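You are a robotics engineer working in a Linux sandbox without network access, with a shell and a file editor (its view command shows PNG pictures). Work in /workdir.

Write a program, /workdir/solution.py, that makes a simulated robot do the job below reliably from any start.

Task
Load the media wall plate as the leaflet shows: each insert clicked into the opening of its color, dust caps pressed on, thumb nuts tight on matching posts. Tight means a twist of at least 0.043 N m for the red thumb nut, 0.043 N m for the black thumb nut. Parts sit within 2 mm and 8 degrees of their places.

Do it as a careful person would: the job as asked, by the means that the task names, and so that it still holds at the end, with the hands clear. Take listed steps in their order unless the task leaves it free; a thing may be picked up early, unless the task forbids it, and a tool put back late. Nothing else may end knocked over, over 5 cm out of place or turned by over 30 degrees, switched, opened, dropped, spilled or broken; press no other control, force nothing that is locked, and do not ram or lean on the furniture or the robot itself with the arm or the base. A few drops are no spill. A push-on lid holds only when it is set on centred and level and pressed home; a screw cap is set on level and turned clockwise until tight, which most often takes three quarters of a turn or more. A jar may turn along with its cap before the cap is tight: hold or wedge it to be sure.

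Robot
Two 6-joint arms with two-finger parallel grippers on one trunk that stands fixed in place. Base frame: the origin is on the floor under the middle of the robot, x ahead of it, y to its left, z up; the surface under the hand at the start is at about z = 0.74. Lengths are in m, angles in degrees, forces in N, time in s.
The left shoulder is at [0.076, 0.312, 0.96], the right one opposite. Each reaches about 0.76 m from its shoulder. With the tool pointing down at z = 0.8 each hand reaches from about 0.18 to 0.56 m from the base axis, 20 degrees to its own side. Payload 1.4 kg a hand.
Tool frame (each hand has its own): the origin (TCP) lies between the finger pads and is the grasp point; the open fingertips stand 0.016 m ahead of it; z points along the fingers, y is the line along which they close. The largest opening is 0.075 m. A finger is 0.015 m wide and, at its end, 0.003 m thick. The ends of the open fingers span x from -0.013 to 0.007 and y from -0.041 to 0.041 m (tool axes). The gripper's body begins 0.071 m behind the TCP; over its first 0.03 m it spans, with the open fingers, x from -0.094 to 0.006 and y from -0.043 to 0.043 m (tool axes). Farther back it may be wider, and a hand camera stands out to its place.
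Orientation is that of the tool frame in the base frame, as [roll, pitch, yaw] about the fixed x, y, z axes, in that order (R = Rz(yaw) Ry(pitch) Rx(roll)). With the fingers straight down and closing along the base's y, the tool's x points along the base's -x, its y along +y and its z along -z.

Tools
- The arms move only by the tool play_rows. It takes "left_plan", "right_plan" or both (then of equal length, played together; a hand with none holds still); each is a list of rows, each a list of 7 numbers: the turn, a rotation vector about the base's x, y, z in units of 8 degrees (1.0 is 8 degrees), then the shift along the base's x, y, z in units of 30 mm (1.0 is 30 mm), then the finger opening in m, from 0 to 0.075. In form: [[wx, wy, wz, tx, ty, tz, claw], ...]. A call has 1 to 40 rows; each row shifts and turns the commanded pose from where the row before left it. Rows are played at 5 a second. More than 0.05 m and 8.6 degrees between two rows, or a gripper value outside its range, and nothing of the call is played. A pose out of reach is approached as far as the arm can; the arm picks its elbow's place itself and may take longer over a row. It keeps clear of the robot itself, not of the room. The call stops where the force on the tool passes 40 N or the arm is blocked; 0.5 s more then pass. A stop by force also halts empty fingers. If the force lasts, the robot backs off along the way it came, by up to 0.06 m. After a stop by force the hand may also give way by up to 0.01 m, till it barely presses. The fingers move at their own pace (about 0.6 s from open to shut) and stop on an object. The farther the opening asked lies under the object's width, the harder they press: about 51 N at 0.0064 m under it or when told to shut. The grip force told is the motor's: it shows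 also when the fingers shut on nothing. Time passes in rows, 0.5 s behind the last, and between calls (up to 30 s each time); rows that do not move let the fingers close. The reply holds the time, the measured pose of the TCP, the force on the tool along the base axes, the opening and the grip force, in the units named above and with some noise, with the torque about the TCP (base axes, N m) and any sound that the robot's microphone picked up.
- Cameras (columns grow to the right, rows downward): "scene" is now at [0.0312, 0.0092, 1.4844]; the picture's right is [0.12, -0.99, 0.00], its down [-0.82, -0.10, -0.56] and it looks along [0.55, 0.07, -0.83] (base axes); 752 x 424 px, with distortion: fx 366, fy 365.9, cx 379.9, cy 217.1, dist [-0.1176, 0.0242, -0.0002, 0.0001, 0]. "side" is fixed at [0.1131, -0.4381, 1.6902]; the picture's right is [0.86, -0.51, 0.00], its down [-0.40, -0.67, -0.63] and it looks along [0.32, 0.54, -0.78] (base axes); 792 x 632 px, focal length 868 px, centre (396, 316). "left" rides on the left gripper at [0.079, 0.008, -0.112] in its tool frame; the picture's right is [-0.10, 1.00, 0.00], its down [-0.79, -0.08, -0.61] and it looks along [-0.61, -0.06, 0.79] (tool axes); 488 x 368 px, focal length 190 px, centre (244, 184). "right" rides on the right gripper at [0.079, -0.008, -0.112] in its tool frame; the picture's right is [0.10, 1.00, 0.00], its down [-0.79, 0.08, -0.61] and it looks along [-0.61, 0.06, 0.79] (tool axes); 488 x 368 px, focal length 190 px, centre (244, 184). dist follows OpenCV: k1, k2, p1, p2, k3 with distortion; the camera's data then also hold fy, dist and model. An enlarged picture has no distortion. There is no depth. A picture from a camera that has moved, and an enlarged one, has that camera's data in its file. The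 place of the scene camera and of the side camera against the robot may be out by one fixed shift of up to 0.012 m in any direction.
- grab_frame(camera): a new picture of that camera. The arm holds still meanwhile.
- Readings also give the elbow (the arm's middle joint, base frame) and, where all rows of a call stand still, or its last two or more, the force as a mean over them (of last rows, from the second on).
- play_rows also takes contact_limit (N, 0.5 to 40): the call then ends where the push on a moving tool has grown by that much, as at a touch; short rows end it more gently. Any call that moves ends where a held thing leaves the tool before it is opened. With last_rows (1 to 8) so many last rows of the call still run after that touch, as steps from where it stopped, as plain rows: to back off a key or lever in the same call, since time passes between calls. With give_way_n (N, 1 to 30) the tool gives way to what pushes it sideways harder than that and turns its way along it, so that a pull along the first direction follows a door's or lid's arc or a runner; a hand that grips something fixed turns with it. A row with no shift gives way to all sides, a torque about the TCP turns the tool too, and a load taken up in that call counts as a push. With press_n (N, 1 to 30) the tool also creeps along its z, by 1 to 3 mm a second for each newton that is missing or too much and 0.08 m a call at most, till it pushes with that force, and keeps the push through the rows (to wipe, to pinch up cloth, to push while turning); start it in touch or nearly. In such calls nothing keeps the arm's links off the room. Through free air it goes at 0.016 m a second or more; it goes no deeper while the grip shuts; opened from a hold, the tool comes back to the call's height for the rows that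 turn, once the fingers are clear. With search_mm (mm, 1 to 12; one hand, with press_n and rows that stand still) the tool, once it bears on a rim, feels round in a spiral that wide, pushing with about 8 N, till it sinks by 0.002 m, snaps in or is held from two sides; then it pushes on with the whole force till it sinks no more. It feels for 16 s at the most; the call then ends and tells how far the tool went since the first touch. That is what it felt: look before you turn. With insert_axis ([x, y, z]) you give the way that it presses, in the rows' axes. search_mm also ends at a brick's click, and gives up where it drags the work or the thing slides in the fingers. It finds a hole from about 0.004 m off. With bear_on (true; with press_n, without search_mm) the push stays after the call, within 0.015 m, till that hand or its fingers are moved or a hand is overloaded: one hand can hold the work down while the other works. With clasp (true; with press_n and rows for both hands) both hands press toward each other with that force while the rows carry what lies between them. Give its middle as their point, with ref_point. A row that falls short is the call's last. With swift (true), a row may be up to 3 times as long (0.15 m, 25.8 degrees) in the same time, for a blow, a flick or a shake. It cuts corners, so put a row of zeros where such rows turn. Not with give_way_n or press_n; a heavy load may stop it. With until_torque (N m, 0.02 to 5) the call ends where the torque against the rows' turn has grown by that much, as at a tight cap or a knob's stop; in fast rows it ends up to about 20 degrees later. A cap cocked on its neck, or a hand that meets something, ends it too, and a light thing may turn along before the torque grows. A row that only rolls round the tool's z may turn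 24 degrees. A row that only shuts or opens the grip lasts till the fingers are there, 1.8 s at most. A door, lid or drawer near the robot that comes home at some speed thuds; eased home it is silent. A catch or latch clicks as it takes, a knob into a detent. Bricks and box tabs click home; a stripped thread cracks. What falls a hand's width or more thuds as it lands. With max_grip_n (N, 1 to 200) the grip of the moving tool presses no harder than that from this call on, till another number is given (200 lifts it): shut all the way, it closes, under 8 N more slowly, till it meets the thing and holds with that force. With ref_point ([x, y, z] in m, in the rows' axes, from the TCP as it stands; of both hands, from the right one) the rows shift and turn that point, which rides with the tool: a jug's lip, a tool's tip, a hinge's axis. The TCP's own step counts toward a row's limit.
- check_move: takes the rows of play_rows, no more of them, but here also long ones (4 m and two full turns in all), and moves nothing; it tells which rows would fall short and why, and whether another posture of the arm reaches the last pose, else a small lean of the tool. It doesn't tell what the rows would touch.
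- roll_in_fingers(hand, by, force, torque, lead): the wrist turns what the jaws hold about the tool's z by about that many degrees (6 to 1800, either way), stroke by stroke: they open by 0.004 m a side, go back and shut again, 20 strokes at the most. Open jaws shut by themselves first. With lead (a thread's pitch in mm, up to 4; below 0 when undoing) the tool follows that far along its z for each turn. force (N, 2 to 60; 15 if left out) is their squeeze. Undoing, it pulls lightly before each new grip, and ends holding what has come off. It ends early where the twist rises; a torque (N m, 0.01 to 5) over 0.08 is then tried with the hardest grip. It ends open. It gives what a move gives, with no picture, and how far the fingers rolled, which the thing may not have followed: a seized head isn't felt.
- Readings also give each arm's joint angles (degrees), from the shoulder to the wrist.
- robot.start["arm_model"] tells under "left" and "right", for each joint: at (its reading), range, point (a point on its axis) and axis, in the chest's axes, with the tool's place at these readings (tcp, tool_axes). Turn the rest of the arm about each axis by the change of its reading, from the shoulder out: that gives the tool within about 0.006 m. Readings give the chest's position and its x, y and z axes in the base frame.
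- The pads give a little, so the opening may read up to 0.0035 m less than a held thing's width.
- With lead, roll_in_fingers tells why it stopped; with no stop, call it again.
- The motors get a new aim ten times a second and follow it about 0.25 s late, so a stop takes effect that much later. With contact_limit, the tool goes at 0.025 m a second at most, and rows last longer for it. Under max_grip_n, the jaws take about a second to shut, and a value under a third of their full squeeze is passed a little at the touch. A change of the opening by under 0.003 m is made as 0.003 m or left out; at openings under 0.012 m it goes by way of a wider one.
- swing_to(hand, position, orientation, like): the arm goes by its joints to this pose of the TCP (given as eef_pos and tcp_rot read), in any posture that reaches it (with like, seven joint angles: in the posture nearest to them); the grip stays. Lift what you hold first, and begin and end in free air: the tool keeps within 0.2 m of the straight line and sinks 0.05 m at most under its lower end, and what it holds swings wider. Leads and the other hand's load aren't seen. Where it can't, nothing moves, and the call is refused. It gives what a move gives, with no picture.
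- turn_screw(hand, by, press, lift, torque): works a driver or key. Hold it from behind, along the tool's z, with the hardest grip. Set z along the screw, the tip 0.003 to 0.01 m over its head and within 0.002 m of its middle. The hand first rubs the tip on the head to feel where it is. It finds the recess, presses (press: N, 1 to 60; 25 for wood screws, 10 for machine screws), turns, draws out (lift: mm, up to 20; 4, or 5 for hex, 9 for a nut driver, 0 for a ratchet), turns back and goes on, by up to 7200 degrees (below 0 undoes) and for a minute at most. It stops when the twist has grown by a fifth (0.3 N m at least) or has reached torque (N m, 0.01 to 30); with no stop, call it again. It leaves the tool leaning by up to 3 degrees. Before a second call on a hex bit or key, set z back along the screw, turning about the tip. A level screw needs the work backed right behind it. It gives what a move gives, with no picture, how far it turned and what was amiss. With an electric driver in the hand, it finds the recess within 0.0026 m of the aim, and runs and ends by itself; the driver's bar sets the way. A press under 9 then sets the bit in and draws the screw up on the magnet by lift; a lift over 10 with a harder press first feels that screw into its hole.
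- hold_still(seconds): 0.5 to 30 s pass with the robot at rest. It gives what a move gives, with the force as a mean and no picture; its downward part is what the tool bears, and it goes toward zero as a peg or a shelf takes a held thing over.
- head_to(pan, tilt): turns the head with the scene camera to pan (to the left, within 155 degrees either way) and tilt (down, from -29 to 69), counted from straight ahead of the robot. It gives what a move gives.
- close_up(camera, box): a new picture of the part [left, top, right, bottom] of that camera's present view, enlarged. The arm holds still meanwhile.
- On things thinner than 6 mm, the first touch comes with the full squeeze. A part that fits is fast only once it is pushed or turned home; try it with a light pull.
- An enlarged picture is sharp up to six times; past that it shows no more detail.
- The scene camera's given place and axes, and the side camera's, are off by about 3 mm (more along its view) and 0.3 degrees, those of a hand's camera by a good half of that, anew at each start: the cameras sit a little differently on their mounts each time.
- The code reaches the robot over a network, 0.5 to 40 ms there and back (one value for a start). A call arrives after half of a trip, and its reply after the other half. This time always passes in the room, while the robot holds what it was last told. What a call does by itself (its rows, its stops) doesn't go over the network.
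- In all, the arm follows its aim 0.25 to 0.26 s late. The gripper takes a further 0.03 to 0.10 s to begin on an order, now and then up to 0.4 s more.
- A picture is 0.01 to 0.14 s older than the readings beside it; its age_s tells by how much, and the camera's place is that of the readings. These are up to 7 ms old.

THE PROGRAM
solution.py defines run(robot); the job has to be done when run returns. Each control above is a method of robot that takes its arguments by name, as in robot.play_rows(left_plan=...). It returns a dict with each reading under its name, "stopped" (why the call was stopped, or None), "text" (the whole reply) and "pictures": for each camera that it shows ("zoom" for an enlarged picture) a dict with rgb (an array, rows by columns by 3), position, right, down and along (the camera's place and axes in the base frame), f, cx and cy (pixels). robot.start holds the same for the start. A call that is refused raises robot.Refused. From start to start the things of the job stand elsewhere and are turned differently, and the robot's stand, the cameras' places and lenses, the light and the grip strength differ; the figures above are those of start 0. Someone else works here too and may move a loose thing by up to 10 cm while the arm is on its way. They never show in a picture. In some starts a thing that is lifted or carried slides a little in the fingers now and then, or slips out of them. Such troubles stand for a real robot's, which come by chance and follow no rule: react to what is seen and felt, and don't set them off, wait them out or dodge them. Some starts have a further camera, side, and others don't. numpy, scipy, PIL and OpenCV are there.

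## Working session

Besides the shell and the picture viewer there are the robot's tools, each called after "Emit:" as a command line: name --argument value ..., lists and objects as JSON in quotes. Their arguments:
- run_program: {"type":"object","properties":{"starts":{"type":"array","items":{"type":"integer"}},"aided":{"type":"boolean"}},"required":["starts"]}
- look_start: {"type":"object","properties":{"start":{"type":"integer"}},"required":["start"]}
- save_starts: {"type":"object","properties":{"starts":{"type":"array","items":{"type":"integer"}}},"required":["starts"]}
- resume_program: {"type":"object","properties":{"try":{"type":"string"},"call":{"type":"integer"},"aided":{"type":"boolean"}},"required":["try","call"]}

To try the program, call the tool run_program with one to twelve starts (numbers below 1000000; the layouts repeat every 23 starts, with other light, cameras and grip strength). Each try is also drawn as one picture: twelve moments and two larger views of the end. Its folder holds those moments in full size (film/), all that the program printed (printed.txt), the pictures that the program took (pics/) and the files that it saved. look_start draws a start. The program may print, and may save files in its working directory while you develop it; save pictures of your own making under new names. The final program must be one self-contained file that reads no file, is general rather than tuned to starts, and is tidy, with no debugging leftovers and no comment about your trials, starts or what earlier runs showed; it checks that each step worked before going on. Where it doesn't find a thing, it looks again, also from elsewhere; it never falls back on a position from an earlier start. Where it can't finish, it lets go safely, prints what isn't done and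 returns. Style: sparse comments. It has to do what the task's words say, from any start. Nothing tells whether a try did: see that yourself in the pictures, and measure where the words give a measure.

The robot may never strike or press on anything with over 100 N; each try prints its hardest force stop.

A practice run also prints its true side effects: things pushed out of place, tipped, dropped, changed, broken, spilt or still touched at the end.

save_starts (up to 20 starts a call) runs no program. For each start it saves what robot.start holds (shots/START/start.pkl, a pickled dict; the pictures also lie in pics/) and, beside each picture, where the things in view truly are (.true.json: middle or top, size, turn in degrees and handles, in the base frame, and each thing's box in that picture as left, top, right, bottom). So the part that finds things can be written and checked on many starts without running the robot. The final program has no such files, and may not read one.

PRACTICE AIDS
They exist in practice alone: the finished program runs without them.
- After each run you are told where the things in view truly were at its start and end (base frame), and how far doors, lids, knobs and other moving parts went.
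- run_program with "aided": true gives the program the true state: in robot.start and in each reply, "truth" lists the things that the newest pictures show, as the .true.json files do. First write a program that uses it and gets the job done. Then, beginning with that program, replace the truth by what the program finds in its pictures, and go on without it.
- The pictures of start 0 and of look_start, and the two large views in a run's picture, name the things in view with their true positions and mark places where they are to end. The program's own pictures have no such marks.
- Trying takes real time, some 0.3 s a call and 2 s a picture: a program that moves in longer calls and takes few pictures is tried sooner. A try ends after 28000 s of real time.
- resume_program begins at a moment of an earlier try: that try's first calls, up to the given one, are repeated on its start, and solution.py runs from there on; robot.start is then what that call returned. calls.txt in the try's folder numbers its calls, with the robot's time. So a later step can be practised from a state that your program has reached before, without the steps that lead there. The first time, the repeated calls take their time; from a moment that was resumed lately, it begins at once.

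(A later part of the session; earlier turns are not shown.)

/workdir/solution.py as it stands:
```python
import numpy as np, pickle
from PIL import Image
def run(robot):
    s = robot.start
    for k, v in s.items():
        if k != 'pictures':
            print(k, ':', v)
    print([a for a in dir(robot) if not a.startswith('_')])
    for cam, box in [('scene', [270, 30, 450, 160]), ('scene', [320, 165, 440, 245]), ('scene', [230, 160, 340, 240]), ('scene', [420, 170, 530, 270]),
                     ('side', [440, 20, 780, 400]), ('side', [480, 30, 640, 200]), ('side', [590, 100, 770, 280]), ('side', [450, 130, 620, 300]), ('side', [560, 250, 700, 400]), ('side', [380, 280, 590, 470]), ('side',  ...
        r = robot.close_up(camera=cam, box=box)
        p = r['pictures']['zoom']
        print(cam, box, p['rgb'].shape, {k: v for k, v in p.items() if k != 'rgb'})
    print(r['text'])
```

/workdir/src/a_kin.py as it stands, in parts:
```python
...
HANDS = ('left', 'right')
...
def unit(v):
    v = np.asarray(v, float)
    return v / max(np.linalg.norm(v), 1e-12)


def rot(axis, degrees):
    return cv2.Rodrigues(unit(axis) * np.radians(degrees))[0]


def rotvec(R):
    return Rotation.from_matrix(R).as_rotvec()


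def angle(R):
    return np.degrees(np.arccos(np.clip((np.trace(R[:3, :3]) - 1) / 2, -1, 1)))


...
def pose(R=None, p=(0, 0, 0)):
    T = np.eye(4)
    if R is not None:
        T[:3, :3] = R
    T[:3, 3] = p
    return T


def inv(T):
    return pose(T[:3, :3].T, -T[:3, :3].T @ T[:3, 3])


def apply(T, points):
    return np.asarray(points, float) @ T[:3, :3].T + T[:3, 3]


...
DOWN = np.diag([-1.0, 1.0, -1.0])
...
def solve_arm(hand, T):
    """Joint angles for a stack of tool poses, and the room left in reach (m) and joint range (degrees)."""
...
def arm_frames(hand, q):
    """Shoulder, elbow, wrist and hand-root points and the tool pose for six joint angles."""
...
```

```bash
cd /workdir; cat > dev/base0.py <<'EOF'
import pickle
np.set_printoptions(precision=4, suppress=True, linewidth=200)
class Bot:
    def __init__(s, robot):
        s.r = robot; s.last = robot.start; s.log = []
        s.claw = {h: robot.start[h + '_finger_gap'] for h in HANDS}
    def T(s, h):
        return pose(Rotation.from_euler('xyz', s.last[h + '_tcp_rot'], degrees=True).as_matrix(), s.last[h + '_eef_pos'])
    def call(s, name, tag='', **k):
        r = getattr(s.r, name)(**k)
        if 'left_eef_pos' in r: s.last = r
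        s.log.append((name, tag, k, r, {h: s.T(h) for h in HANDS}))
        return r
    def rows(s, A, B, claw, step=0.03, turn=8):
        n = max(1, int(np.ceil(max(np.linalg.norm(B[:3, 3] - A[:3, 3]) / step, angle(B @ inv(A)) / turn))))
        w = np.degrees(rotvec(B[:3, :3] @ A[:3, :3].T)) / 8 / n
        return [list(map(float, [*w, *((B[:3, 3] - A[:3, 3]) / 0.03 / n), claw]))] * n
    def rel(s, h, d, w=(0, 0, 0), n=1, still=0, **k):
        row = list(map(float, [*(np.array(w) / 8 / n), *(np.array(d) / 0.03 / n), s.claw[h]]))
        return s.call('play_rows', **{h + '_plan': [row] * n + [[0.] * 6 + [s.claw[h]]] * still}, **k)
    def go(s, h, T, **k):
        return s.call('play_rows', **{h + '_plan': s.rows(s.T(h), T, s.claw[h])}, **k)
    def swing(s, h, T):
        q = solve_arm(h, T)[0]
        return s.call('swing_to', hand=h, position=T[:3, 3].tolist(), orientation=Rotation.from_matrix(T[:3, :3]).as_euler('xyz', degrees=True).tolist(), like=[float(v) for v in (q[0], q[1], 0, *q[2:])])
    def grip(s, h, c, **k):
        s.claw[h] = c
        return s.rel(h, (0, 0, 0), **k)
    def project(s, p, pts):
        d = np.asarray(pts, float) - p['position']
        x, y = d @ p['right'] / (d @ p['along']), d @ p['down'] / (d @ p['along'])
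        if p.get('dist') is not None:
            k = p['dist']; r2 = x * x + y * y; g = 1 + k[0] * r2 + k[1] * r2 * r2
            x, y = x * g, y * g
        return np.stack([p['cx'] + p['f'] * x, p['cy'] + p.get('fy', p['f']) * y], -1)
    def zoom(s, cam, pic, point, times, tag=''):
        u, v = s.project(pic, point)
        H, W = pic['rgb'].shape[:2]
        w, h = W / times / 2, H / times / 2
        u = np.clip(u, w, W - w); v = np.clip(v, h, H - h)
        return s.call('close_up', tag, camera=cam, box=[int(u - w), int(v - h), int(u + w), int(v + h)])['pictures']['zoom']
    def frame(s, cam, tag=''):
        return s.call('grab_frame', tag, camera=cam)['pictures'][cam]
    def save(s):
        with open('log.pkl', 'wb') as f: pickle.dump(s.log, f)
def grasp_pose(p, yaw, tilt):
    return pose(rot(Z, yaw) @ DOWN @ rot(Y, -tilt), p)
EOF
cat > dev/e1.py <<'EOF'
def run(robot):
    b = Bot(robot)
    def rep(tag, h, T=None):
        M = b.T(h)
        print(tag, 't', b.last['t'], M[:3, 3], b.last[h + '_tcp_rot'], 'F', b.last[h + '_ft_force'], 'err', None if T is None else ((M[:3, 3] - T[:3, 3]) * 1000, np.degrees(rotvec(M[:3, :3] @ T[:3, :3].T))))
    try:
        h = 'right'
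        T = grasp_pose((0.36, -0.1, 0.9), 30, 10)
        t0 = time.time()
        r = b.go(h, T); rep('go', h, T); print(r['text'], list(r), list(r['pictures']), time.time() - t0)
        for i in range(3):
            t0 = time.time()
            b.rel(h, (0, 0, 0), n=2); rep('still', h, T); print(time.time() - t0)
        for d in [(0.001, 0, 0)] * 6 + [(-0.001, 0, 0)] * 8 + [(0, 0.001, 0)] * 6 + [(0, 0, 0.002)] * 5 + [(0, 0, -0.002)] * 8:
            b.rel(h, d); rep(str(d), h, T)
        for i in range(4):
            b.go(h, T); rep('again', h, T)
        t0 = time.time()
        r = b.swing(h, grasp_pose((0.36, -0.05, 0.95), 90, 60)); print(r['text'], time.time() - t0)
        sc = b.frame('scene')
        b.zoom('scene', sc, b.T(h)[:3, 3] - 0.08 * b.T(h)[:3, 2], 2)
        r = b.call('check_move', right_plan=[[0, 0, 0, 10, 0, 0, 0.07]]); print(r['text'])
        r = b.call('hold_still', seconds=0.5); print(r['text'])
        r = b.call('head_to', pan=0, tilt=55); print(r['text'], list(r['pictures']))
    finally:
        b.save()
EOF
cat src/a_kin.py dev/base0.py dev/e1.py > solution.py
```

```text
(no output)
```

Emit:
run_program --starts '[0]' --aided true

```text
start 0: the program ran to its end; ended at 36 s after 47 calls; force stops 0; side effects: none; picture: runs/004_start0/film.png
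truly, at the start (base frame, m): wall plate holder middle [0.55, 0.063, 0.76], turned -81.0 degrees; grey video coupler middle [0.564, 0.361, 0.783], turned -88.0 degrees; orange data jack middle [0.566, 0.311, 0.782], turned -88.0 degrees; blue data jack middle [0.568, 0.261, 0.782], turned -88.0 degrees; black speaker post middle [0.642, -0.134, 0.748], turned -106.0 degrees; white coax coupler middle [0.532, -0.164, 0.76], turned 93.0 degrees; red speaker post middle [0.644, -0.179, 0.748], turned 82.0 degrees; dust cap middle [0.567, 0.219, 0.752], turned -10.0 degrees; dust cap middle [0.534, 0.362, 0.758], turned 4.0 degrees; red thumb nut middle [0.438, -0.155, 0.748], turned 10.0 degrees; black thumb nut middle [0.485, -0.091, 0.76], turned 163.0 degrees; jack parts board middle [0.534, 0.31, 0.758], turned -88.0 degrees
truly, at the end (base frame, m): wall plate holder middle [0.55, 0.063, 0.76], turned -81.0 degrees; grey video coupler middle [0.564, 0.361, 0.783], turned -88.0 degrees; orange data jack middle [0.566, 0.311, 0.782], turned -88.0 degrees; blue data jack middle [0.568, 0.261, 0.782], turned -88.0 degrees; black speaker post middle [0.642, -0.134, 0.748], turned -106.0 degrees; white coax coupler middle [0.532, -0.164, 0.76], turned 93.0 degrees; red speaker post middle [0.644, -0.179, 0.748], turned 82.0 degrees; dust cap middle [0.567, 0.219, 0.752], turned -10.0 degrees; dust cap middle [0.534, 0.362, 0.758], turned 4.0 degrees; red thumb nut middle [0.438, -0.155, 0.748], turned 10.0 degrees; black thumb nut middle [0.485, -0.091, 0.76], turned 163.0 degrees; post parts board middle [0.54, -0.16, 0.758], turned -90.0 degrees; jack parts board middle [0.534, 0.31, 0.758], turned -88.0 degrees
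48,  0.2976, -0.217 ]))
t: 34.1
left_eef_pos: [0.2403, 0.4813, 1.0215]
left_tcp_rot: [179.0, 0.2, -179.2]
left_ft_force: [0.0, -0.4, -0.1]
left_torque: [0.01, -0.02, -0.01]
left_finger_gap: 0.075
left_grip_force: 0.2
left_joint angles: [-38.7, 3.5, 0.0, 91.4, 84.3, 90.7, -37.9]
left_elbow: [0.088, 0.323, 1.2229]
right_eef_pos: [0.3608, -0.0578, 0.9386]
right_tcp_rot: [172.4, 54.8, -100.8]
right_ft_force: [1.4, 0.5, 0.0]
right_torque: [-0.11, -0.01, 0.0]
right_finger_gap: 0.075
right_grip_force: 0.1
right_joint angles: [23.4, 7.5, 0.0, 117.0, 24.3, 41.9, -45.4]
right_elbow: [0.11, -0.278, 1.2221]
chest position: [0.0002, 0.0001, 0.96]
chest axes: [[1.0, 0.0, 0.0], [0.0, 1.0, 0.0], [0.0, 0.0, 1.0]]
head pan, tilt: [6.8, 56.1] 0.9423329830169678
right hand would fall short: row 1 (row 1: the arm can't take that pose from this posture; short by 0.087 m and 0.0 degrees; no clear posture reaches the last pose from here; it does with the tool turned by [0.0, -15.0, -26.0] degrees about the base axes)
t: 35.2
left_eef_pos: [0.2402, 0.4814, 1.0215]
left_tcp_rot: [179.0, 0.2, -179.2]
left_ft_force: [-0.3, -0.1, 0.7]
left_mean force: [-0.33, -0.15, -0.11]
left_torque: [0.01, -0.01, 0.01]
left_finger_gap: 0.075
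left_grip_force: 0.1
left_joint angles: [-38.7, 3.5, 0.0, 91.4, 84.3, 90.7, -37.9]
left_elbow: [0.088, 0.323, 1.2229]
right_eef_pos: [0.3616, -0.05, 0.9459]
right_tcp_rot: [177.4, 58.5, -92.9]
right_ft_force: [1.4, 0.0, 1.3]
right_mean force: [1.71, 0.58, 0.05]
right_torque: [-0.03, 0.0, -0.03]
right_finger_gap: 0.075
right_grip_force: 0.0
right_joint angles: [23.4, 7.5, 0.0, 117.1, 22.6, 38.4, -48.9]
right_elbow: [0.11, -0.278, 1.2221]
chest position: [0.0002, 0.0001, 0.96]
chest axes: [[1.0, 0.0, 0.0], [0.0, 1.0, 0.0], [0.0, 0.0, 1.0]]
head pan, tilt: [6.8, 56.1]
t: 36.3
left_eef_pos: [0.2402, 0.4814, 1.0215]
left_tcp_rot: [179.0, 0.2, -179.2]
left_ft_force: [0.9, -0.2, -1.0]
left_torque: [-0.01, 0.0, 0.02]
left_finger_gap: 0.075
left_grip_force: 0.1
left_joint angles: [-38.7, 3.5, 0.0, 91.4, 84.3, 90.7, -37.9]
left_elbow: [0.088, 0.323, 1.2229]
right_eef_pos: [0.3615, -0.05, 0.9459]
right_tcp_rot: [177.4, 58.5, -92.9]
right_ft_force: [0.7, -0.7, 1.1]
right_torque: [-0.03, 0.0, -0.04]
right_finger_gap: 0.075
right_grip_force: 0.1
right_joint angles: [23.4, 7.5, 0.0, 117.1, 22.6, 38.4, -48.9]
right_elbow: [0.11, -0.278, 1.2221]
chest position: [0.0002, 0.0001, 0.96]
chest axes: [[1.0, 0.0, 0.0], [0.0, 1.0, 0.0], [0.0, 0.0, 1.0]]
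head pan, tilt: [0.0, 55.0] []
```

```bash
cd /workdir; d=$(ls -d runs/* | tail -1); ls $d $d/pics | head -40; cat $d/printed.txt | cut -c1-260 | grep -v '^left_'
```

```text
runs/004_start0:
calls.txt
film
film.png
log.pkl
pics
printed.txt
solution.py

runs/004_start0/pics:
000_left.json
000_left.png
000_right.json
000_right.png
000_scene.json
000_scene.png
000_side.json
000_side.png
049_scene.json
049_scene.png
050_zoom.json
050_zoom.png
go t 3.3 [ 0.3503 -0.1075  0.9024] [179.5, 8.9, -149.4] F [-0.7, -2.0, -1.0] err (array([-9.7, -7.5,  2.4]), array([-0.1291,  1.1986,  0.6821]))
t: 3.3
right_eef_pos: [0.3503, -0.1075, 0.9024]
right_tcp_rot: [179.5, 8.9, -149.4]
right_ft_force: [-0.7, -2.0, -1.0]
right_torque: [-0.01, 0.05, 0.03]
right_finger_gap: 0.075
right_grip_force: 0.0
right_joint angles: [33.1, 19.9, 0.0, 98.0, 53.1, 89.9, 2.5]
right_elbow: [0.1519, -0.24, 1.2079]
right joints allow a turn about the tool's z of: [120.0, -120.0]
chest position: [0.0002, 0.0001, 0.96]
chest axes: [[1.0, 0.0, 0.0], [0.0, 1.0, 0.0], [0.0, 0.0, 1.0]]
head pan, tilt: [6.8, 56.1] ['stopped', 'text', 't', 'left_eef_pos', 'left_tcp_rot', 'left_ft_force', 'left_torque', 'left_finger_gap', 'left_grip_force', 'left_joint angles', 'left_elbow', 'right_eef_pos', 'right_tcp_rot', 'right_ft_force', 'right_torque', 'r
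still t 4.2 [ 0.3508 -0.107   0.9024] [179.5, 9.1, -149.4] F [-1.8, -1.4, -0.5] err (array([-9.2, -7. ,  2.4]), array([-0.0284,  1.0258,  0.6829]))
0.714076042175293
still t 5.2 [ 0.3509 -0.1071  0.9024] [179.5, 9.1, -149.4] F [-1.6, -1.4, 0.0] err (array([-9.1, -7.1,  2.4]), array([-0.0284,  1.0258,  0.6829]))
0.630760669708252
still t 6.1 [ 0.3509 -0.107   0.9024] [179.5, 9.1, -149.4] F [-1.3, -1.1, -0.1] err (array([-9.1, -7. ,  2.4]), array([-0.0284,  1.0258,  0.6829]))
1.183398723602295
(0.001, 0, 0) t 6.8 [ 0.3511 -0.1071  0.9023] [179.5, 9.1, -149.4] F [-0.2, -1.4, 0.2] err (array([-8.9, -7.1,  2.3]), array([-0.0284,  1.0258,  0.6829]))
(0.001, 0, 0) t 7.5 [ 0.3536 -0.1052  0.9034] [179.5, 9.5, -149.4] F [-1.3, -1.8, -1.2] err (array([-6.4, -5.2,  3.4]), array([0.1732, 0.6803, 0.6847]))
(0.001, 0, 0) t 8.3 [ 0.3545 -0.1047  0.9021] [179.5, 9.4, -149.4] F [-1.7, -0.7, -1.4] err (array([-5.5, -4.7,  2.1]), array([0.1228, 0.7667, 0.6842]))
(0.001, 0, 0) t 9.0 [ 0.357  -0.1036  0.9022] [179.5, 9.6, -149.5] F [-2.6, -0.9, -0.8] err (array([-3. , -3.6,  2.2]), array([0.2241, 0.5937, 0.5851]))
(0.001, 0, 0) t 9.7 [ 0.3588 -0.103   0.9027] [179.4, 9.8, -149.5] F [-2.7, -0.3, -0.7] err (array([-1.2, -3. ,  2.7]), array([0.4098, 0.4705, 0.6032]))
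(0.001, 0, 0) t 10.5 [ 0.359  -0.1025  0.9029] [179.4, 9.8, -149.5] F [-1.9, -1.7, -0.9] err (array([-1. , -2.5,  2.9]), array([0.4098, 0.4705, 0.6032]))
(-0.001, 0, 0) t 11.2 [ 0.3591 -0.1025  0.903 ] [179.4, 9.8, -149.5] F [-1.3, -1.4, -0.3] err (array([-0.9, -2.5,  3. ]), array([0.4098, 0.4705, 0.6032]))
(-0.001, 0, 0) t 11.9 [ 0.3589 -0.102   0.9029] [179.4, 9.9, -149.4] F [-2.3, 0.0, -0.2] err (array([-1.1, -2. ,  2.9]), array([0.4598, 0.3845, 0.7037]))
(-0.001, 0, 0) t 12.6 [ 0.3589 -0.1018  0.903 ] [179.4, 9.9, -149.4] F [-0.2, -1.6, 0.4] err (array([-1.1, -1.8,  3. ]), array([0.4598, 0.3845, 0.7037]))
(-0.001, 0, 0) t 13.4 [ 0.3588 -0.1016  0.9031] [179.4, 9.9, -149.5] F [-1.5, -0.1, -0.4] err (array([-1.2, -1.6,  3.1]), array([0.4601, 0.3841, 0.6037]))
(-0.001, 0, 0) t 14.1 [ 0.3588 -0.1015  0.9032] [179.4, 9.9, -149.5] F [0.9, -0.6, 0.1] err (array([-1.2, -1.5,  3.2]), array([0.4601, 0.3841, 0.6037]))
(-0.001, 0, 0) t 14.8 [ 0.3588 -0.1015  0.9032] [179.4, 9.9, -149.5] F [-0.8, 0.2, 0.1] err (array([-1.2, -1.5,  3.2]), array([0.4601, 0.3841, 0.6037]))
(-0.001, 0, 0) t 15.6 [ 0.3589 -0.1013  0.9033] [179.4, 9.9, -149.5] F [0.6, 0.2, 1.0] err (array([-1.1, -1.3,  3.3]), array([0.4601, 0.3841, 0.6037]))
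(-0.001, 0, 0) t 16.3 [ 0.3588 -0.1012  0.9034] [179.4, 9.9, -149.6] F [0.2, 0.9, 0.8] err (array([-1.2, -1.2,  3.4]), array([0.4605, 0.3837, 0.5037]))
(0, 0.001, 0) t 17.0 [ 0.3576 -0.0995  0.9033] [179.4, 9.9, -149.5] F [-0.3, -0.3, 0.1] err (array([-2.4,  0.5,  3.3]), array([0.4601, 0.3841, 0.6037]))
(0, 0.001, 0) t 17.7 [ 0.3576 -0.0995  0.9033] [179.4, 9.9, -149.6] F [0.2, -1.1, 0.6] err (array([-2.4,  0.5,  3.3]), array([0.4605, 0.3837, 0.5037]))
(0, 0.001, 0) t 18.5 [ 0.3574 -0.0989  0.9034] [179.4, 9.9, -149.6] F [0.1, -0.5, 0.0] err (array([-2.6,  1.1,  3.4]), array([0.4605, 0.3837, 0.5037]))
(0, 0.001, 0) t 19.2 [ 0.3574 -0.0988  0.9033] [179.4, 9.9, -149.6] F [-0.4, 0.0, -0.3] err (array([-2.6,  1.2,  3.3]), array([0.4605, 0.3837, 0.5037]))
(0, 0.001, 0) t 19.9 [ 0.3559 -0.0971  0.9032] [179.3, 9.9, -149.5] F [-0.6, -1.2, 0.5] err (array([-4.1,  2.9,  3.2]), array([0.5452, 0.4337, 0.6209]))
(0, 0.001, 0) t 20.6 [ 0.3557 -0.0967  0.9032] [179.3, 9.9, -149.6] F [-0.8, -0.4, -0.3] err (array([-4.3,  3.3,  3.2]), array([0.5456, 0.4332, 0.5209]))
(0, 0, 0.002) t 21.4 [ 0.3548 -0.0955  0.9033] [179.3, 9.9, -149.6] F [-0.6, -1.2, -0.1] err (array([-5.2,  4.5,  3.3]), array([0.5456, 0.4332, 0.5209]))
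(0, 0, 0.002) t 22.1 [ 0.3549 -0.0955  0.9034] [179.3, 9.9, -149.6] F [-1.7, -1.0, 0.0] err (array([-5.1,  4.5,  3.4]), array([0.5456, 0.4332, 0.5209]))
(0, 0, 0.002) t 22.8 [ 0.3549 -0.0955  0.9035] [179.3, 9.9, -149.6] F [0.0, -0.4, -0.6] err (array([-5.1,  4.5,  3.5]), array([0.5456, 0.4332, 0.5209]))
(0, 0, 0.002) t 23.6 [ 0.3563 -0.0944  0.906 ] [179.3, 10.2, -149.6] F [-0.8, -0.4, -0.9] err (array([-3.7,  5.6,  6. ]), array([0.6962, 0.1738, 0.5228]))
(0, 0, 0.002) t 24.3 [ 0.3558 -0.0952  0.9061] [179.3, 9.9, -149.6] F [-2.2, -0.6, -0.2] err (array([-4.2,  4.8,  6.1]), array([0.5456, 0.4332, 0.5209]))
(0, 0, -0.002) t 25.0 [ 0.3558 -0.095   0.9061] [179.3, 9.9, -149.6] F [-1.1, -0.6, -0.9] err (array([-4.2,  5. ,  6.1]), array([0.5456, 0.4332, 0.5209]))
(0, 0, -0.002) t 25.7 [ 0.3558 -0.0948  0.9061] [179.3, 10.0, -149.6] F [-0.8, -0.7, 0.0] err (array([-4.2,  5.2,  6.1]), array([0.5958, 0.3468, 0.5215]))
(0, 0, -0.002) t 26.5 [ 0.3559 -0.0948  0.906 ] [179.3, 10.0, -149.6] F [-0.3, -1.1, -0.1] err (array([-4.1,  5.2,  6. ]), array([0.5958, 0.3468, 0.5215]))
(0, 0, -0.002) t 27.2 [ 0.3559 -0.0947  0.9059] [179.3, 10.0, -149.6] F [-0.1, -0.8, 0.5] err (array([-4.1,  5.3,  5.9]), array([0.5958, 0.3468, 0.5215]))
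(0, 0, -0.002) t 27.9 [ 0.3558 -0.0947  0.9058] [179.3, 10.0, -149.6] F [0.2, -0.4, 0.0] err (array([-4.2,  5.3,  5.8]), array([0.5958, 0.3468, 0.5215]))
(0, 0, -0.002) t 28.7 [ 0.3566 -0.0939  0.9055] [179.3, 10.2, -149.5] F [0.8, -0.2, 0.2] err (array([-3.4,  6.1,  5.5]), array([0.6961, 0.1744, 0.6228]))
(0, 0, -0.002) t 29.4 [ 0.3582 -0.0929  0.9054] [179.2, 10.7, -149.6] F [-0.2, 0.1, 1.5] err (array([-1.8,  7.1,  5.4]), array([ 1.0323, -0.2091,  0.5437]))
(0, 0, -0.002) t 30.1 [ 0.3577 -0.0929  0.903 ] [179.2, 10.7, -149.6] F [-0.2, 0.5, 1.4] err (array([-2.3,  7.1,  3. ]), array([ 1.0323, -0.2091,  0.5437]))
again t 30.8 [ 0.3593 -0.0958  0.9019] [179.7, 10.7, -149.8] F [0.5, 0.3, 0.2] err (array([-0.7,  4.2,  1.9]), array([ 0.6064, -0.4576,  0.2539]))
again t 31.6 [ 0.3602 -0.0989  0.8999] [180.0, 10.3, -150.1] F [-0.6, 0.4, 1.2] err (array([ 0.2,  1.1, -0.1]), array([ 0.1498, -0.2599, -0.1   ]))
again t 32.3 [ 0.3591 -0.0999  0.895 ] [-179.9, 9.5, -150.1] F [-0.9, -0.8, 0.6] err (array([-0.9,  0.1, -5. ]), array([-0.335 ,  0.384 , -0.1169]))
again t 33.0 [ 0.3598 -0.1006  0.8955] [-179.9, 9.6, -150.2] F [1.1, 0.6, -0.4] err (array([-0.2, -0.6, -4.5]), array([-0.2848,  0.2976, -0.217 ]))
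t: 34.1
right_eef_pos: [0.3608, -0.0578, 0.9386]
right_tcp_rot: [172.4, 54.8, -100.8]
right_ft_force: [1.4, 0.5, 0.0]
right_torque: [-0.11, -0.01, 0.0]
right_finger_gap: 0.075
right_grip_force: 0.1
right_joint angles: [23.4, 7.5, 0.0, 117.0, 24.3, 41.9, -45.4]
right_elbow: [0.11, -0.278, 1.2221]
chest position: [0.0002, 0.0001, 0.96]
chest axes: [[1.0, 0.0, 0.0], [0.0, 1.0, 0.0], [0.0, 0.0, 1.0]]
head pan, tilt: [6.8, 56.1] 0.9423329830169678
right hand would fall short: row 1 (row 1: the arm can't take that pose from this posture; short by 0.087 m and 0.0 degrees; no clear posture reaches the last pose from here; it does with the tool turned by [0.0, -15.0, -26.0] degrees about the base axes)
t: 35.2
right_eef_pos: [0.3616, -0.05, 0.9459]
right_tcp_rot: [177.4, 58.5, -92.9]
right_ft_force: [1.4, 0.0, 1.3]
right_mean force: [1.71, 0.58, 0.05]
right_torque: [-0.03, 0.0, -0.03]
right_finger_gap: 0.075
right_grip_force: 0.0
right_joint angles: [23.4, 7.5, 0.0, 117.1, 22.6, 38.4, -48.9]
right_elbow: [0.11, -0.278, 1.2221]
chest position: [0.0002, 0.0001, 0.96]
chest axes: [[1.0, 0.0, 0.0], [0.0, 1.0, 0.0], [0.0, 0.0, 1.0]]
head pan, tilt: [6.8, 56.1]
t: 36.3
right_eef_pos: [0.3615, -0.05, 0.9459]
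right_tcp_rot: [177.4, 58.5, -92.9]
right_ft_force: [0.7, -0.7, 1.1]
right_torque: [-0.03, 0.0, -0.04]
right_finger_gap: 0.075
right_grip_force: 0.1
right_joint angles: [23.4, 7.5, 0.0, 117.1, 22.6, 38.4, -48.9]
right_elbow: [0.11, -0.278, 1.2221]
chest position: [0.0002, 0.0001, 0.96]
chest axes: [[1.0, 0.0, 0.0], [0.0, 1.0, 0.0], [0.0, 0.0, 1.0]]
head pan, tilt: [0.0, 55.0] []
```

View /workdir/runs/004_start0/pics/050_zoom.png

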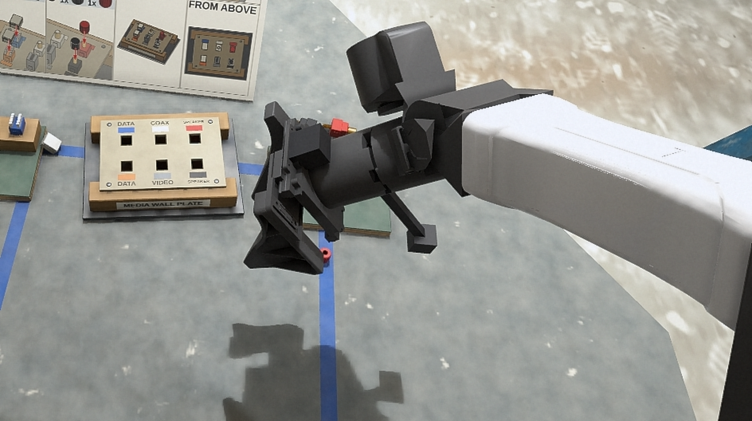

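```bash
cd /workdir; cat >> dev/base0.py <<'EOF'
def path_rows(path, claw):
    out = []
    for A, B in zip(path, path[1:]):
        out.append(list(map(float, [*(np.degrees(rotvec(B[:3, :3] @ A[:3, :3].T)) / 8), *((B[:3, 3] - A[:3, 3]) / 0.03), claw])))
    return out
def fk(h, q): return arm_frames(h, q)[1]
OUT = open('out.txt', 'w')
def say(*a): print(*a, file=OUT, flush=True)
EOF
cat > dev/e2.py <<'EOF'
def run(robot):
    b = Bot(robot)
    h = 'right'
    rng = np.random.default_rng(0)
    def play(qs, **k):
        return b.call('play_rows', **{h + '_plan': path_rows([fk(h, q) for q in qs], b.claw[h])}, **k)
    def rep(tag, q):
        M = b.T(h); T = fk(h, q)
        say('%-10s' % tag, 'dq', np.round(solve_arm(h, M)[0] - q, 2), 'dp', np.round((M[:3, 3] - T[:3, 3]) * 1000, 1), 'F', b.last[h + '_ft_force'])
    try:
        T = grasp_pose((0.55, -0.02, 0.87), 5, 40)
        q0 = solve_arm(h, T)[0]
        b.swing(h, T); rep('swing', q0)
        b.call('hold_still', seconds=1); rep('hold', q0)
        for sg in (1, -1, 1, -1):
            for n in (2, 6):
                play([q0, q0 - 2.5 * sg, q0 - 2.5 * sg] + [q0 - 2.5 * sg * (1 - i / n) for i in range(1, n + 1)]); rep('dir %d n%d' % (sg, n), q0)
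        b.call('hold_still', seconds=2); rep('hold', q0)
        for amps in ([2, -1.6, 1.3, -1.0, 0.8, -0.6, 0.45, -0.3, 0.2], [2, 2, -1.6, -1.6, 1.3, 1.3, -1.0, -1, 0.8, 0.8, -0.6, -0.6, 0.45, 0.45, -0.3, -0.3], list(2.5 * (-1) ** np.arange(20) * (1 - np.arange(20) / 20))):
            for sg in (1, -1, 1):
                play([q0] + [q0 + sg * a for a in amps] + [q0]); rep('dither %d' % len(amps), q0)
        # slow ramp in all joints
        q = q0.copy()
        for d in [0.15] * 12 + [-0.15] * 18:
            play([q, q + d]); q = q + d
            M = b.T(h); say('ramp %.2f' % (q - q0)[0], np.round(solve_arm(h, M)[0] - q0, 2))
        sc = b.frame('scene')
        cam = sc['position']
        for k, (p, yaw, tilt, claw) in enumerate([((0.33, -0.08, 1.0), 0, 0, 0.075), ((0.33, -0.08, 1.0), 0, 0, 0.02)]):
            p = np.array(p); v = unit(p - cam)
            z = unit(np.cross(Z, v)); 
            z = z if z[1] > 0 else -z
            for name, R in (('alongy', np.c_[np.cross(v, z), v, z]), ('alongx', np.c_[v, np.cross(z, v), z])):
                T = pose(R, p)
                if min(solve_arm(h, T)[1:]) < 0: T = T @ pose(rot(Z, 180))
                say(name, solve_arm(h, T))
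                b.swing(h, T); b.grip(h, claw); b.call('hold_still', seconds=0.5)
                b.zoom('scene', sc, apply(b.T(h), [0, 0, -0.1]), 1.8, name)
                b.zoom('scene', sc, apply(b.T(h), [-0.02, 0, -0.03]), 4.5, name)
    finally:
        b.save()
EOF
cat src/a_kin.py dev/base0.py dev/e2.py > solution.py
```

```text
(no output)
```

Emit:
run_program --starts '[0,1]'

```text
start 0: the program crashed; ended at 3 s after 3 calls; force stops 0; side effects: none; picture: runs/005_start0/film.png
truly, at the start (base frame, m): wall plate holder middle [0.55, 0.063, 0.76], turned -81.0 degrees; grey video coupler middle [0.564, 0.361, 0.783], turned -88.0 degrees; orange data jack middle [0.566, 0.311, 0.782], turned -88.0 degrees; blue data jack middle [0.568, 0.261, 0.782], turned -88.0 degrees; black speaker post middle [0.642, -0.134, 0.748], turned -106.0 degrees; white coax coupler middle [0.532, -0.164, 0.76], turned 93.0 degrees; red speaker post middle [0.644, -0.179, 0.748], turned 82.0 degrees; dust cap middle [0.567, 0.219, 0.752], turned -10.0 degrees; dust cap middle [0.534, 0.362, 0.758], turned 4.0 degrees; red thumb nut middle [0.438, -0.155, 0.748], turned 10.0 degrees; black thumb nut middle [0.485, -0.091, 0.76], turned 163.0 degrees; jack parts board middle [0.534, 0.31, 0.758], turned -88.0 degrees
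truly, at the end (base frame, m): wall plate holder middle [0.55, 0.063, 0.76], turned -81.0 degrees; grey video coupler middle [0.564, 0.361, 0.783], turned -88.0 degrees; orange data jack middle [0.566, 0.311, 0.782], turned -88.0 degrees; blue data jack middle [0.568, 0.261, 0.782], turned -88.0 degrees; black speaker post middle [0.642, -0.134, 0.748], turned -106.0 degrees; white coax coupler middle [0.532, -0.164, 0.76], turned 93.0 degrees; red speaker post middle [0.644, -0.179, 0.748], turned 82.0 degrees; dust cap middle [0.567, 0.219, 0.752], turned -10.0 degrees; dust cap middle [0.534, 0.362, 0.758], turned 4.0 degrees; red thumb nut middle [0.438, -0.155, 0.748], turned 10.0 degrees; black thumb nut middle [0.485, -0.091, 0.76], turned 163.0 degrees; post parts board middle [0.54, -0.16, 0.758], turned -90.0 degrees; wall plate leaflet middle [0.786, 0.151, 0.873], turned -92.0 degrees; jack parts board middle [0.534, 0.31, 0.758], turned -88.0 degrees
Traceback (most recent call last):
  File "solution.py", line 177, in run
    play([q0, q0 - 2.5 * sg, q0 - 2.5 * sg] + [q0 - 2.5 * sg * (1 - i / n) for i in range(1, n + 1)]); rep('dir %d n%d' % (sg, n), q0)
    ~~~~^^^^^^^^^^^^^^^^^^^^^^^^^^^^^^^^^^^^^^^^^^^^^^^^^^^^^^^^^^^^^^^^^^^^^^^^^^^^^^^^^^^^^^^^^^^^^
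  File "solution.py", line 166, in play
    return b.call('play_rows', **{h + '_plan': path_rows([fk(h, q) for q in qs], b.claw[h])}, **k)
           ~~~~~~^^^^^^^^^^^^^^^^^^^^^^^^^^^^^^^^^^^^^^^^^^^^^^^^^^^^^^^^^^^^^^^^^^^^^^^^^^^^^^^^^
  File "solution.py", line 115, in call
    r = getattr(s.r, name)(**k)
Refused: row 1 steps farther than a row can; nothing moved

start 1: the program crashed; ended at 3 s after 3 calls; force stops 0; side effects: none; picture: runs/005_start1/film.png
truly, at the start (base frame, m): wall plate holder middle [0.551, 0.005, 0.76], turned -94.0 degrees; grey video coupler middle [0.572, 0.3, 0.783], turned -90.0 degrees; orange data jack middle [0.572, 0.25, 0.782], turned -90.0 degrees; blue data jack middle [0.572, 0.2, 0.782], turned -90.0 degrees; black speaker post middle [0.572, -0.16, 0.778], turned -90.0 degrees; white coax coupler middle [0.469, -0.2, 0.748], turned 82.0 degrees; red speaker post middle [0.439, -0.173, 0.748], turned -95.0 degrees; dust cap middle [0.604, 0.165, 0.752], turned -148.0 degrees; dust cap middle [0.49, 0.215, 0.758], turned 37.0 degrees; red thumb nut middle [0.526, -0.2, 0.76], turned -124.0 degrees; black thumb nut middle [0.51, -0.24, 0.76], turned -90.0 degrees; jack parts board middle [0.54, 0.25, 0.758], turned -90.0 degrees
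truly, at the end (base frame, m): wall plate holder middle [0.551, 0.005, 0.76], turned -94.0 degrees; grey video coupler middle [0.572, 0.3, 0.783], turned -90.0 degrees; orange data jack middle [0.572, 0.25, 0.782], turned -90.0 degrees; blue data jack middle [0.572, 0.2, 0.782], turned -90.0 degrees; black speaker post middle [0.572, -0.16, 0.778], turned -90.0 degrees; white coax coupler middle [0.469, -0.2, 0.748], turned 82.0 degrees; red speaker post middle [0.439, -0.173, 0.748], turned -95.0 degrees; dust cap middle [0.604, 0.165, 0.752], turned -148.0 degrees; dust cap middle [0.49, 0.215, 0.758], turned 37.0 degrees; red thumb nut middle [0.526, -0.2, 0.76], turned -124.0 degrees; black thumb nut middle [0.51, -0.24, 0.76], turned -90.0 degrees; post parts board middle [0.54, -0.21, 0.758], turned -90.0 degrees; wall plate leaflet middle [0.79, 0.039, 0.873], turned -94.0 degrees; jack parts board middle [0.54, 0.25, 0.758], turned -90.0 degrees
Traceback (most recent call last):
  File "solution.py", line 177, in run
    play([q0, q0 - 2.5 * sg, q0 - 2.5 * sg] + [q0 - 2.5 * sg * (1 - i / n) for i in range(1, n + 1)]); rep('dir %d n%d' % (sg, n), q0)
    ~~~~^^^^^^^^^^^^^^^^^^^^^^^^^^^^^^^^^^^^^^^^^^^^^^^^^^^^^^^^^^^^^^^^^^^^^^^^^^^^^^^^^^^^^^^^^^^^^
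  File "solution.py", line 166, in play
    return b.call('play_rows', **{h + '_plan': path_rows([fk(h, q) for q in qs], b.claw[h])}, **k)
           ~~~~~~^^^^^^^^^^^^^^^^^^^^^^^^^^^^^^^^^^^^^^^^^^^^^^^^^^^^^^^^^^^^^^^^^^^^^^^^^^^^^^^^^
  File "solution.py", line 115, in call
    r = getattr(s.r, name)(**k)
Refused: row 1 steps farther than a row can; nothing moved
```

```bash
cd /workdir; ls runs; d=$(ls -d runs/* | tail -2 | head -1); ls $d/pics | tr '\n' ' '; cat $d/out.txt; d=$(ls -d runs/* | tail -1); head -20 $d/out.txt
```

```text
002_start0
004_start0
005_start0
005_start1
000_left.json 000_left.png 000_right.json 000_right.png 000_scene.json 000_scene.png 000_side.json 000_side.png swing      dq [ 1.3  -1.15  1.03  2.6  -2.37 -2.14] dp [-20.2   8.   -1.3] F [-1.9, -1.8, -0.6]
hold       dq [ 0.13 -1.21  0.93  0.92 -1.16 -0.72] dp [-7.1  0.2  3.4] F [-1.5, -1.1, 0.3]
swing      dq [ 1.08 -1.    0.87  2.88 -2.26 -2.09] dp [-19.4   5.7  -2.1] F [-2.7, -1.5, -0.7]
hold       dq [ 0.15 -1.02  0.75  1.74 -1.06 -0.62] dp [-9.2 -1.2  1.3] F [-1.8, -1.0, -1.5]
```

```bash
cd /workdir; sed -i "s/b.claw\[h\])}, \*\*k)/b.claw[h])}, swift=True, **k)/" dev/e2.py; sed -i "s/\[q0 + sg \* a for a in amps\]/[q0 + sg * a * np.array([.6, 1, -1, 1, 1, 1]) for a in amps]/" dev/e2.py; cat src/a_kin.py dev/base0.py dev/e2.py > solution.py
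```

```text
(no output)
```

Emit:
run_program --starts '[0,1]' --aided true

```text
start 0: the program ran to its end; ended at 88 s after 71 calls; force stops 0; side effects: none; picture: runs/006_start0/film.png
truly, at the start (base frame, m): wall plate holder middle [0.55, 0.063, 0.76], turned -81.0 degrees; grey video coupler middle [0.564, 0.361, 0.783], turned -88.0 degrees; orange data jack middle [0.566, 0.311, 0.782], turned -88.0 degrees; blue data jack middle [0.568, 0.261, 0.782], turned -88.0 degrees; black speaker post middle [0.642, -0.134, 0.748], turned -106.0 degrees; white coax coupler middle [0.532, -0.164, 0.76], turned 93.0 degrees; red speaker post middle [0.644, -0.179, 0.748], turned 82.0 degrees; dust cap middle [0.567, 0.219, 0.752], turned -10.0 degrees; dust cap middle [0.534, 0.362, 0.758], turned 4.0 degrees; red thumb nut middle [0.438, -0.155, 0.748], turned 10.0 degrees; black thumb nut middle [0.485, -0.091, 0.76], turned 163.0 degrees; jack parts board middle [0.534, 0.31, 0.758], turned -88.0 degrees
truly, at the end (base frame, m): wall plate holder middle [0.55, 0.063, 0.76], turned -81.0 degrees; grey video coupler middle [0.564, 0.361, 0.783], turned -88.0 degrees; orange data jack middle [0.566, 0.311, 0.782], turned -88.0 degrees; blue data jack middle [0.568, 0.261, 0.782], turned -88.0 degrees; black speaker post middle [0.642, -0.134, 0.748], turned -106.0 degrees; white coax coupler middle [0.532, -0.164, 0.76], turned 93.0 degrees; red speaker post middle [0.644, -0.179, 0.748], turned 82.0 degrees; dust cap middle [0.567, 0.219, 0.752], turned -10.0 degrees; dust cap middle [0.534, 0.362, 0.758], turned 4.0 degrees; red thumb nut middle [0.438, -0.155, 0.748], turned 10.0 degrees; black thumb nut middle [0.485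, -0.091, 0.76], turned 163.0 degrees; post parts board middle [0.54, -0.16, 0.758], turned -90.0 degrees; jack parts board middle [0.534, 0.31, 0.758], turned -88.0 degrees

start 1: the program ran to its end; ended at 88 s after 71 calls; force stops 0; side effects: none; picture: runs/006_start1/film.png
truly, at the start (base frame, m): wall plate holder middle [0.551, 0.005, 0.76], turned -94.0 degrees; grey video coupler middle [0.572, 0.3, 0.783], turned -90.0 degrees; orange data jack middle [0.572, 0.25, 0.782], turned -90.0 degrees; blue data jack middle [0.572, 0.2, 0.782], turned -90.0 degrees; black speaker post middle [0.572, -0.16, 0.778], turned -90.0 degrees; white coax coupler middle [0.469, -0.2, 0.748], turned 82.0 degrees; red speaker post middle [0.439, -0.173, 0.748], turned -95.0 degrees; dust cap middle [0.604, 0.165, 0.752], turned -148.0 degrees; dust cap middle [0.49, 0.215, 0.758], turned 37.0 degrees; red thumb nut middle [0.526, -0.2, 0.76], turned -124.0 degrees; black thumb nut middle [0.51, -0.24, 0.76], turned -90.0 degrees; jack parts board middle [0.54, 0.25, 0.758], turned -90.0 degrees
truly, at the end (base frame, m): wall plate holder middle [0.551, 0.005, 0.76], turned -94.0 degrees; grey video coupler middle [0.572, 0.3, 0.783], turned -90.0 degrees; orange data jack middle [0.572, 0.25, 0.782], turned -90.0 degrees; blue data jack middle [0.572, 0.2, 0.782], turned -90.0 degrees; black speaker post middle [0.572, -0.16, 0.778], turned -90.0 degrees; white coax coupler middle [0.469, -0.2, 0.748], turned 82.0 degrees; red speaker post middle [0.439, -0.173, 0.748], turned -95.0 degrees; dust cap middle [0.604, 0.165, 0.752], turned -148.0 degrees; dust cap middle [0.49, 0.215, 0.758], turned 37.0 degrees; red thumb nut middle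 [0.526, -0.2, 0.76], turned -124.0 degrees; black thumb nut middle [0.51, -0.24, 0.76], turned -90.0 degrees; post parts board middle [0.54, -0.21, 0.758], turned -90.0 degrees; jack parts board middle [0.54, 0.25, 0.758], turned -90.0 degrees
```

```bash
cd /workdir; d=$(ls -d runs/* | tail -2 | head -1); ls $d/pics | grep png | tr '\n' ' '; cat $d/out.txt; d=$(ls -d runs/* | tail -1); head -20 $d/out.txt; ls -l --time-style=full-iso runs/*/out.txt
```

```text
000_left.png 000_right.png 000_scene.png 000_side.png 063_scene.png 067_zoom.png 068_zoom.png 073_zoom.png 074_zoom.png 078_zoom.png 079_zoom.png 084_zoom.png 085_zoom.png swing      dq [ 1.3  -1.26  1.27  2.33 -2.45 -1.93] dp [-20.3   8.4  -1.3] F [-1.7, -1.7, -0.6]
hold       dq [ 0.15 -1.28  1.14  0.99 -0.94 -0.56] dp [-7.9 -0.7  2.8] F [-1.9, -1.4, 0.2]
dir 1 n2   dq [-0.11 -1.3  -0.69 -1.15 -1.02 -0.83] dp [ 7.1  6.2 18.6] F [-0.4, 0.4, 0.7]
dir 1 n6   dq [-0.35 -1.22 -1.   -0.96 -1.11 -0.73] dp [ 8.7  4.7 19.4] F [1.6, 0.4, 0.5]
dir -1 n2  dq [0.33 1.07 1.92 0.76 0.99 0.98] dp [-12.3  -6.9 -22.4] F [0.6, 0.2, -0.2]
dir -1 n6  dq [0.43 1.06 0.69 0.92 1.14 0.59] dp [ -7.9  -3.6 -15.2] F [-0.8, -1.2, -0.2]
dir 1 n2   dq [-0.4  -0.55 -0.36 -1.23 -0.54 -0.96] dp [7.3 1.1 9.7] F [0.3, -0.5, 0.3]
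dir 1 n6   dq [-0.33 -0.59 -1.04 -1.08 -1.06 -0.78] dp [ 8.5  4.6 13.8] F [-0.2, -0.3, 0.4]
dir -1 n2  dq [0.23 1.47 0.47 1.46 0.73 0.79] dp [ -8.9  -5.1 -18.9] F [-1.3, -1.0, -0.6]
dir -1 n6  dq [0.43 1.49 0.98 1.28 1.01 0.74] dp [-11.1  -5.2 -21.6] F [0.3, -0.2, 0.2]
hold       dq [0.38 1.46 0.99 1.04 0.93 0.7 ] dp [-10.2  -4.9 -21. ] F [-0.7, 0.8, -1.4]
dither 9   dq [ 0.11  1.38 -0.02  0.35  0.55  0.05] dp [ -2.8  -2.4 -13.3] F [1.7, 1.6, 0.5]
dither 9   dq [-0.06  1.11  0.38  0.16  0.17 -0.18] dp [ -3.1  -3.5 -13. ] F [0.3, 0.1, -0.8]
dither 9   dq [0.09 1.1  0.43 0.08 0.32 0.09] dp [ -3.6  -2.3 -13. ] F [0.7, 0.2, -0.9]
dither 16  dq [ 0.12  1.    0.14 -0.02  0.23  0.12] dp [ -2.2  -0.7 -10.2] F [1.5, 0.0, -0.6]
dither 16  dq [ 0.21  0.77  0.39 -0.15  0.23  0.16] dp [-2.9 -0.1 -9.3] F [-0.1, -0.3, -0.3]
dither 16  dq [ 0.12  0.75  0.28 -0.17  0.16 -0.04] dp [-2.  -0.5 -8.4] F [1.3, 1.1, -0.8]
dither 20  dq [ 0.03  0.77  0.5  -0.12  0.31 -0.01] dp [ -2.5  -2.3 -10. ] F [0.9, -0.1, -0.1]
dither 20  dq [-0.14  0.71  0.06 -0.   -0.06 -0.11] dp [-0.6 -1.9 -7.1] F [-0.8, -0.9, -1.0]
dither 20  dq [-0.01  0.72 -0.12  0.14  0.14 -0.02] dp [-0.7 -1.1 -6.3] F [0.9, 0.5, -0.8]
ramp 0.15 [ 0.02  0.76 -0.21  0.2   0.16  0.01]
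ramp 0.30 [ 0.14  0.7  -0.    0.04  0.12 -0.05]
ramp 0.45 [ 0.18  0.81 -0.26  0.31  0.16  0.09]
ramp 0.60 [ 0.22  0.8  -0.23  0.31  0.18  0.13]
ramp 0.75 [ 0.26  0.79 -0.13  0.24  0.23  0.32]
ramp 0.90 [0.39 0.83 0.19 0.31 0.18 0.47]
ramp 1.05 [0.53 0.85 0.46 0.36 0.18 0.6 ]
ramp 1.20 [0.68 0.87 0.58 0.33 0.17 0.68]
ramp 1.35 [1.02 0.88 0.6  0.36 0.29 0.73]
ramp 1.50 [1.04 0.84 1.16 0.43 0.34 0.99]
ramp 1.65 [1.26 0.84 1.25 0.36 0.63 1.1 ]
ramp 1.80 [1.37 0.89 1.16 0.57 0.73 1.47]
ramp 1.65 [1.33 0.86 1.21 0.8  0.79 1.36]
ramp 1.50 [1.3  0.83 1.3  0.74 0.77 1.33]
ramp 1.35 [1.25 0.86 1.2  0.83 0.8  1.38]
ramp 1.20 [1.23 0.85 1.17 0.86 0.79 1.36]
ramp 1.05 [1.04 0.83 1.2  0.82 0.74 1.28]
ramp 0.90 [1.   0.79 1.26 0.79 0.72 1.24]
ramp 0.75 [0.98 0.84 1.19 0.74 0.8  1.28]
ramp 0.60 [0.95 0.82 1.19 0.74 0.78 1.26]
ramp 0.45 [0.92 0.88 1.03 0.86 0.82 1.32]
ramp 0.30 [0.76 0.78 1.12 0.83 0.75 0.94]
ramp 0.15 [0.53 0.86 0.7  0.95 0.79 0.7 ]
ramp 0.00 [0.51 0.77 0.82 0.65 0.71 0.53]
ramp -0.15 [0.26 0.68 0.95 0.53 0.78 0.54]
ramp -0.30 [0.2  0.72 0.25 0.58 0.69 0.47]
ramp -0.45 [0.05 0.75 0.12 0.67 0.66 0.43]
ramp -0.60 [-0.08  0.65  0.15  0.39  0.67  0.07]
ramp -0.75 [-0.34  0.66  0.13  0.28  0.4  -0.09]
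ramp -0.90 [-0.41  0.68 -0.16  0.06  0.29 -0.22]
alongy (array([ 10.987 ,   3.1914, 152.9421, -66.1336,  27.6088,  57.2288]), np.float64(0.3358773259550156), np.float64(21.866431076589862))
alongx (array([ 18.6738, -13.1102, 162.4397, -59.3295,  35.2956, -32.7712]), np.float64(0.37642797562875124), np.float64(12.560347578393475))
alongy (array([ 10.987 ,   3.1914, 152.9421, -66.1336,  27.6088,  57.2288]), np.float64(0.3358773259550156), np.float64(21.866431076589862))
alongx (array([ 18.6738, -13.1102, 162.4397, -59.3295,  35.2956, -32.7712]), np.float64(0.37642797562875124), np.float64(12.560347578393475))
swing      dq [ 1.08 -1.    0.87  2.88 -2.26 -2.09] dp [-19.4   5.7  -2.1] F [-2.7, -1.5, -0.7]
hold       dq [ 0.15 -1.02  0.75  1.74 -1.06 -0.62] dp [-9.2 -1.2  1.3] F [-1.8, -1.0, -1.5]
dir 1 n2   dq [-0.11 -0.97 -2.01 -0.58 -0.93 -0.6 ] dp [10.1  8.  22.8] F [0.5, -0.4, 0.9]
dir 1 n6   dq [-0.44 -1.02 -1.64 -0.56 -1.19 -0.73] dp [10.   4.8 20.7] F [0.0, 0.6, 0.4]
dir -1 n2  dq [-0.04  1.08 -0.49  1.49  0.84  0.67] dp [-3.  -4.8 -9.5] F [-1.8, -0.7, 0.2]
dir -1 n6  dq [0.22 1.04 1.33 1.46 0.95 0.59] dp [-11.5  -7.8 -19.8] F [-0.8, -1.6, -0.3]
dir 1 n2   dq [-0.29 -0.41 -0.84 -0.75 -0.73 -0.83] dp [ 6.7  2.8 10.3] F [0.4, -0.6, -0.3]
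dir 1 n6   dq [-0.3  -0.45 -0.95 -0.95 -1.   -0.8 ] dp [ 7.5  4.1 11.6] F [0.3, -0.2, 0.7]
dir -1 n2  dq [0.09 1.05 0.7  0.99 0.79 0.74] dp [ -7.   -5.6 -15.5] F [-0.8, -0.7, -0.5]
dir -1 n6  dq [0.36 0.97 0.68 0.98 1.07 0.61] dp [ -7.7  -4.  -14.5] F [-1.4, -0.5, -1.2]
hold       dq [0.33 0.97 0.6  1.01 0.97 0.33] dp [ -7.4  -4.1 -14.1] F [-0.6, 0.7, -0.2]
dither 9   dq [0.23 0.97 0.48 0.34 0.71 0.17] dp [ -4.6  -2.6 -12.3] F [-0.1, 0.5, -0.8]
dither 9   dq [-0.02  1.02  0.28  0.48  0.19 -0.19] dp [ -3.7  -3.5 -12.1] F [-0.7, -0.6, -0.8]
dither 9   dq [0.03 0.9  0.41 0.27 0.24 0.11] dp [ -3.6  -2.8 -11.4] F [0.5, 0.4, -0.6]
dither 16  dq [-0.08  0.9   0.13  0.05 -0.11 -0.04] dp [-1.7 -1.7 -9.5] F [0.2, -0.3, 0.3]
dither 16  dq [-0.04  0.84  0.45 -0.21 -0.12  0.06] dp [ -2.3  -1.5 -10.4] F [0.5, -0.5, -0.3]
dither 16  dq [ 0.16  0.89 -0.25  0.18  0.06  0.06] dp [-1.5  0.8 -7.2] F [0.5, 0.0, -0.2]
dither 20  dq [0.07 0.83 0.53 0.   0.25 0.07] dp [ -3.3  -2.2 -10.9] F [-0.3, -0.3, -1.3]
dither 20  dq [-0.06  0.84  0.06  0.15 -0.19 -0.04] dp [-1.8 -1.3 -8.7] F [0.5, -0.9, -0.5]
dither 20  dq [-0.01  0.77  0.17  0.04  0.16  0.05] dp [-1.6 -1.7 -8.3] F [0.2, 0.6, 0.4]
-rw-r--r-- 1 agent agent  188 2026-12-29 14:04:01.594855780 +0000 runs/005_start0/out.txt
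-rw-r--r-- 1 agent agent  189 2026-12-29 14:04:01.722855785 +0000 runs/005_start1/out.txt
-rw-r--r-- 1 agent agent 3706 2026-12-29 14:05:47.746859660 +0000 runs/006_start0/out.txt
-rw-r--r-- 1 agent agent 3692 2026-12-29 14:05:48.262859679 +0000 runs/006_start1/out.txt
```

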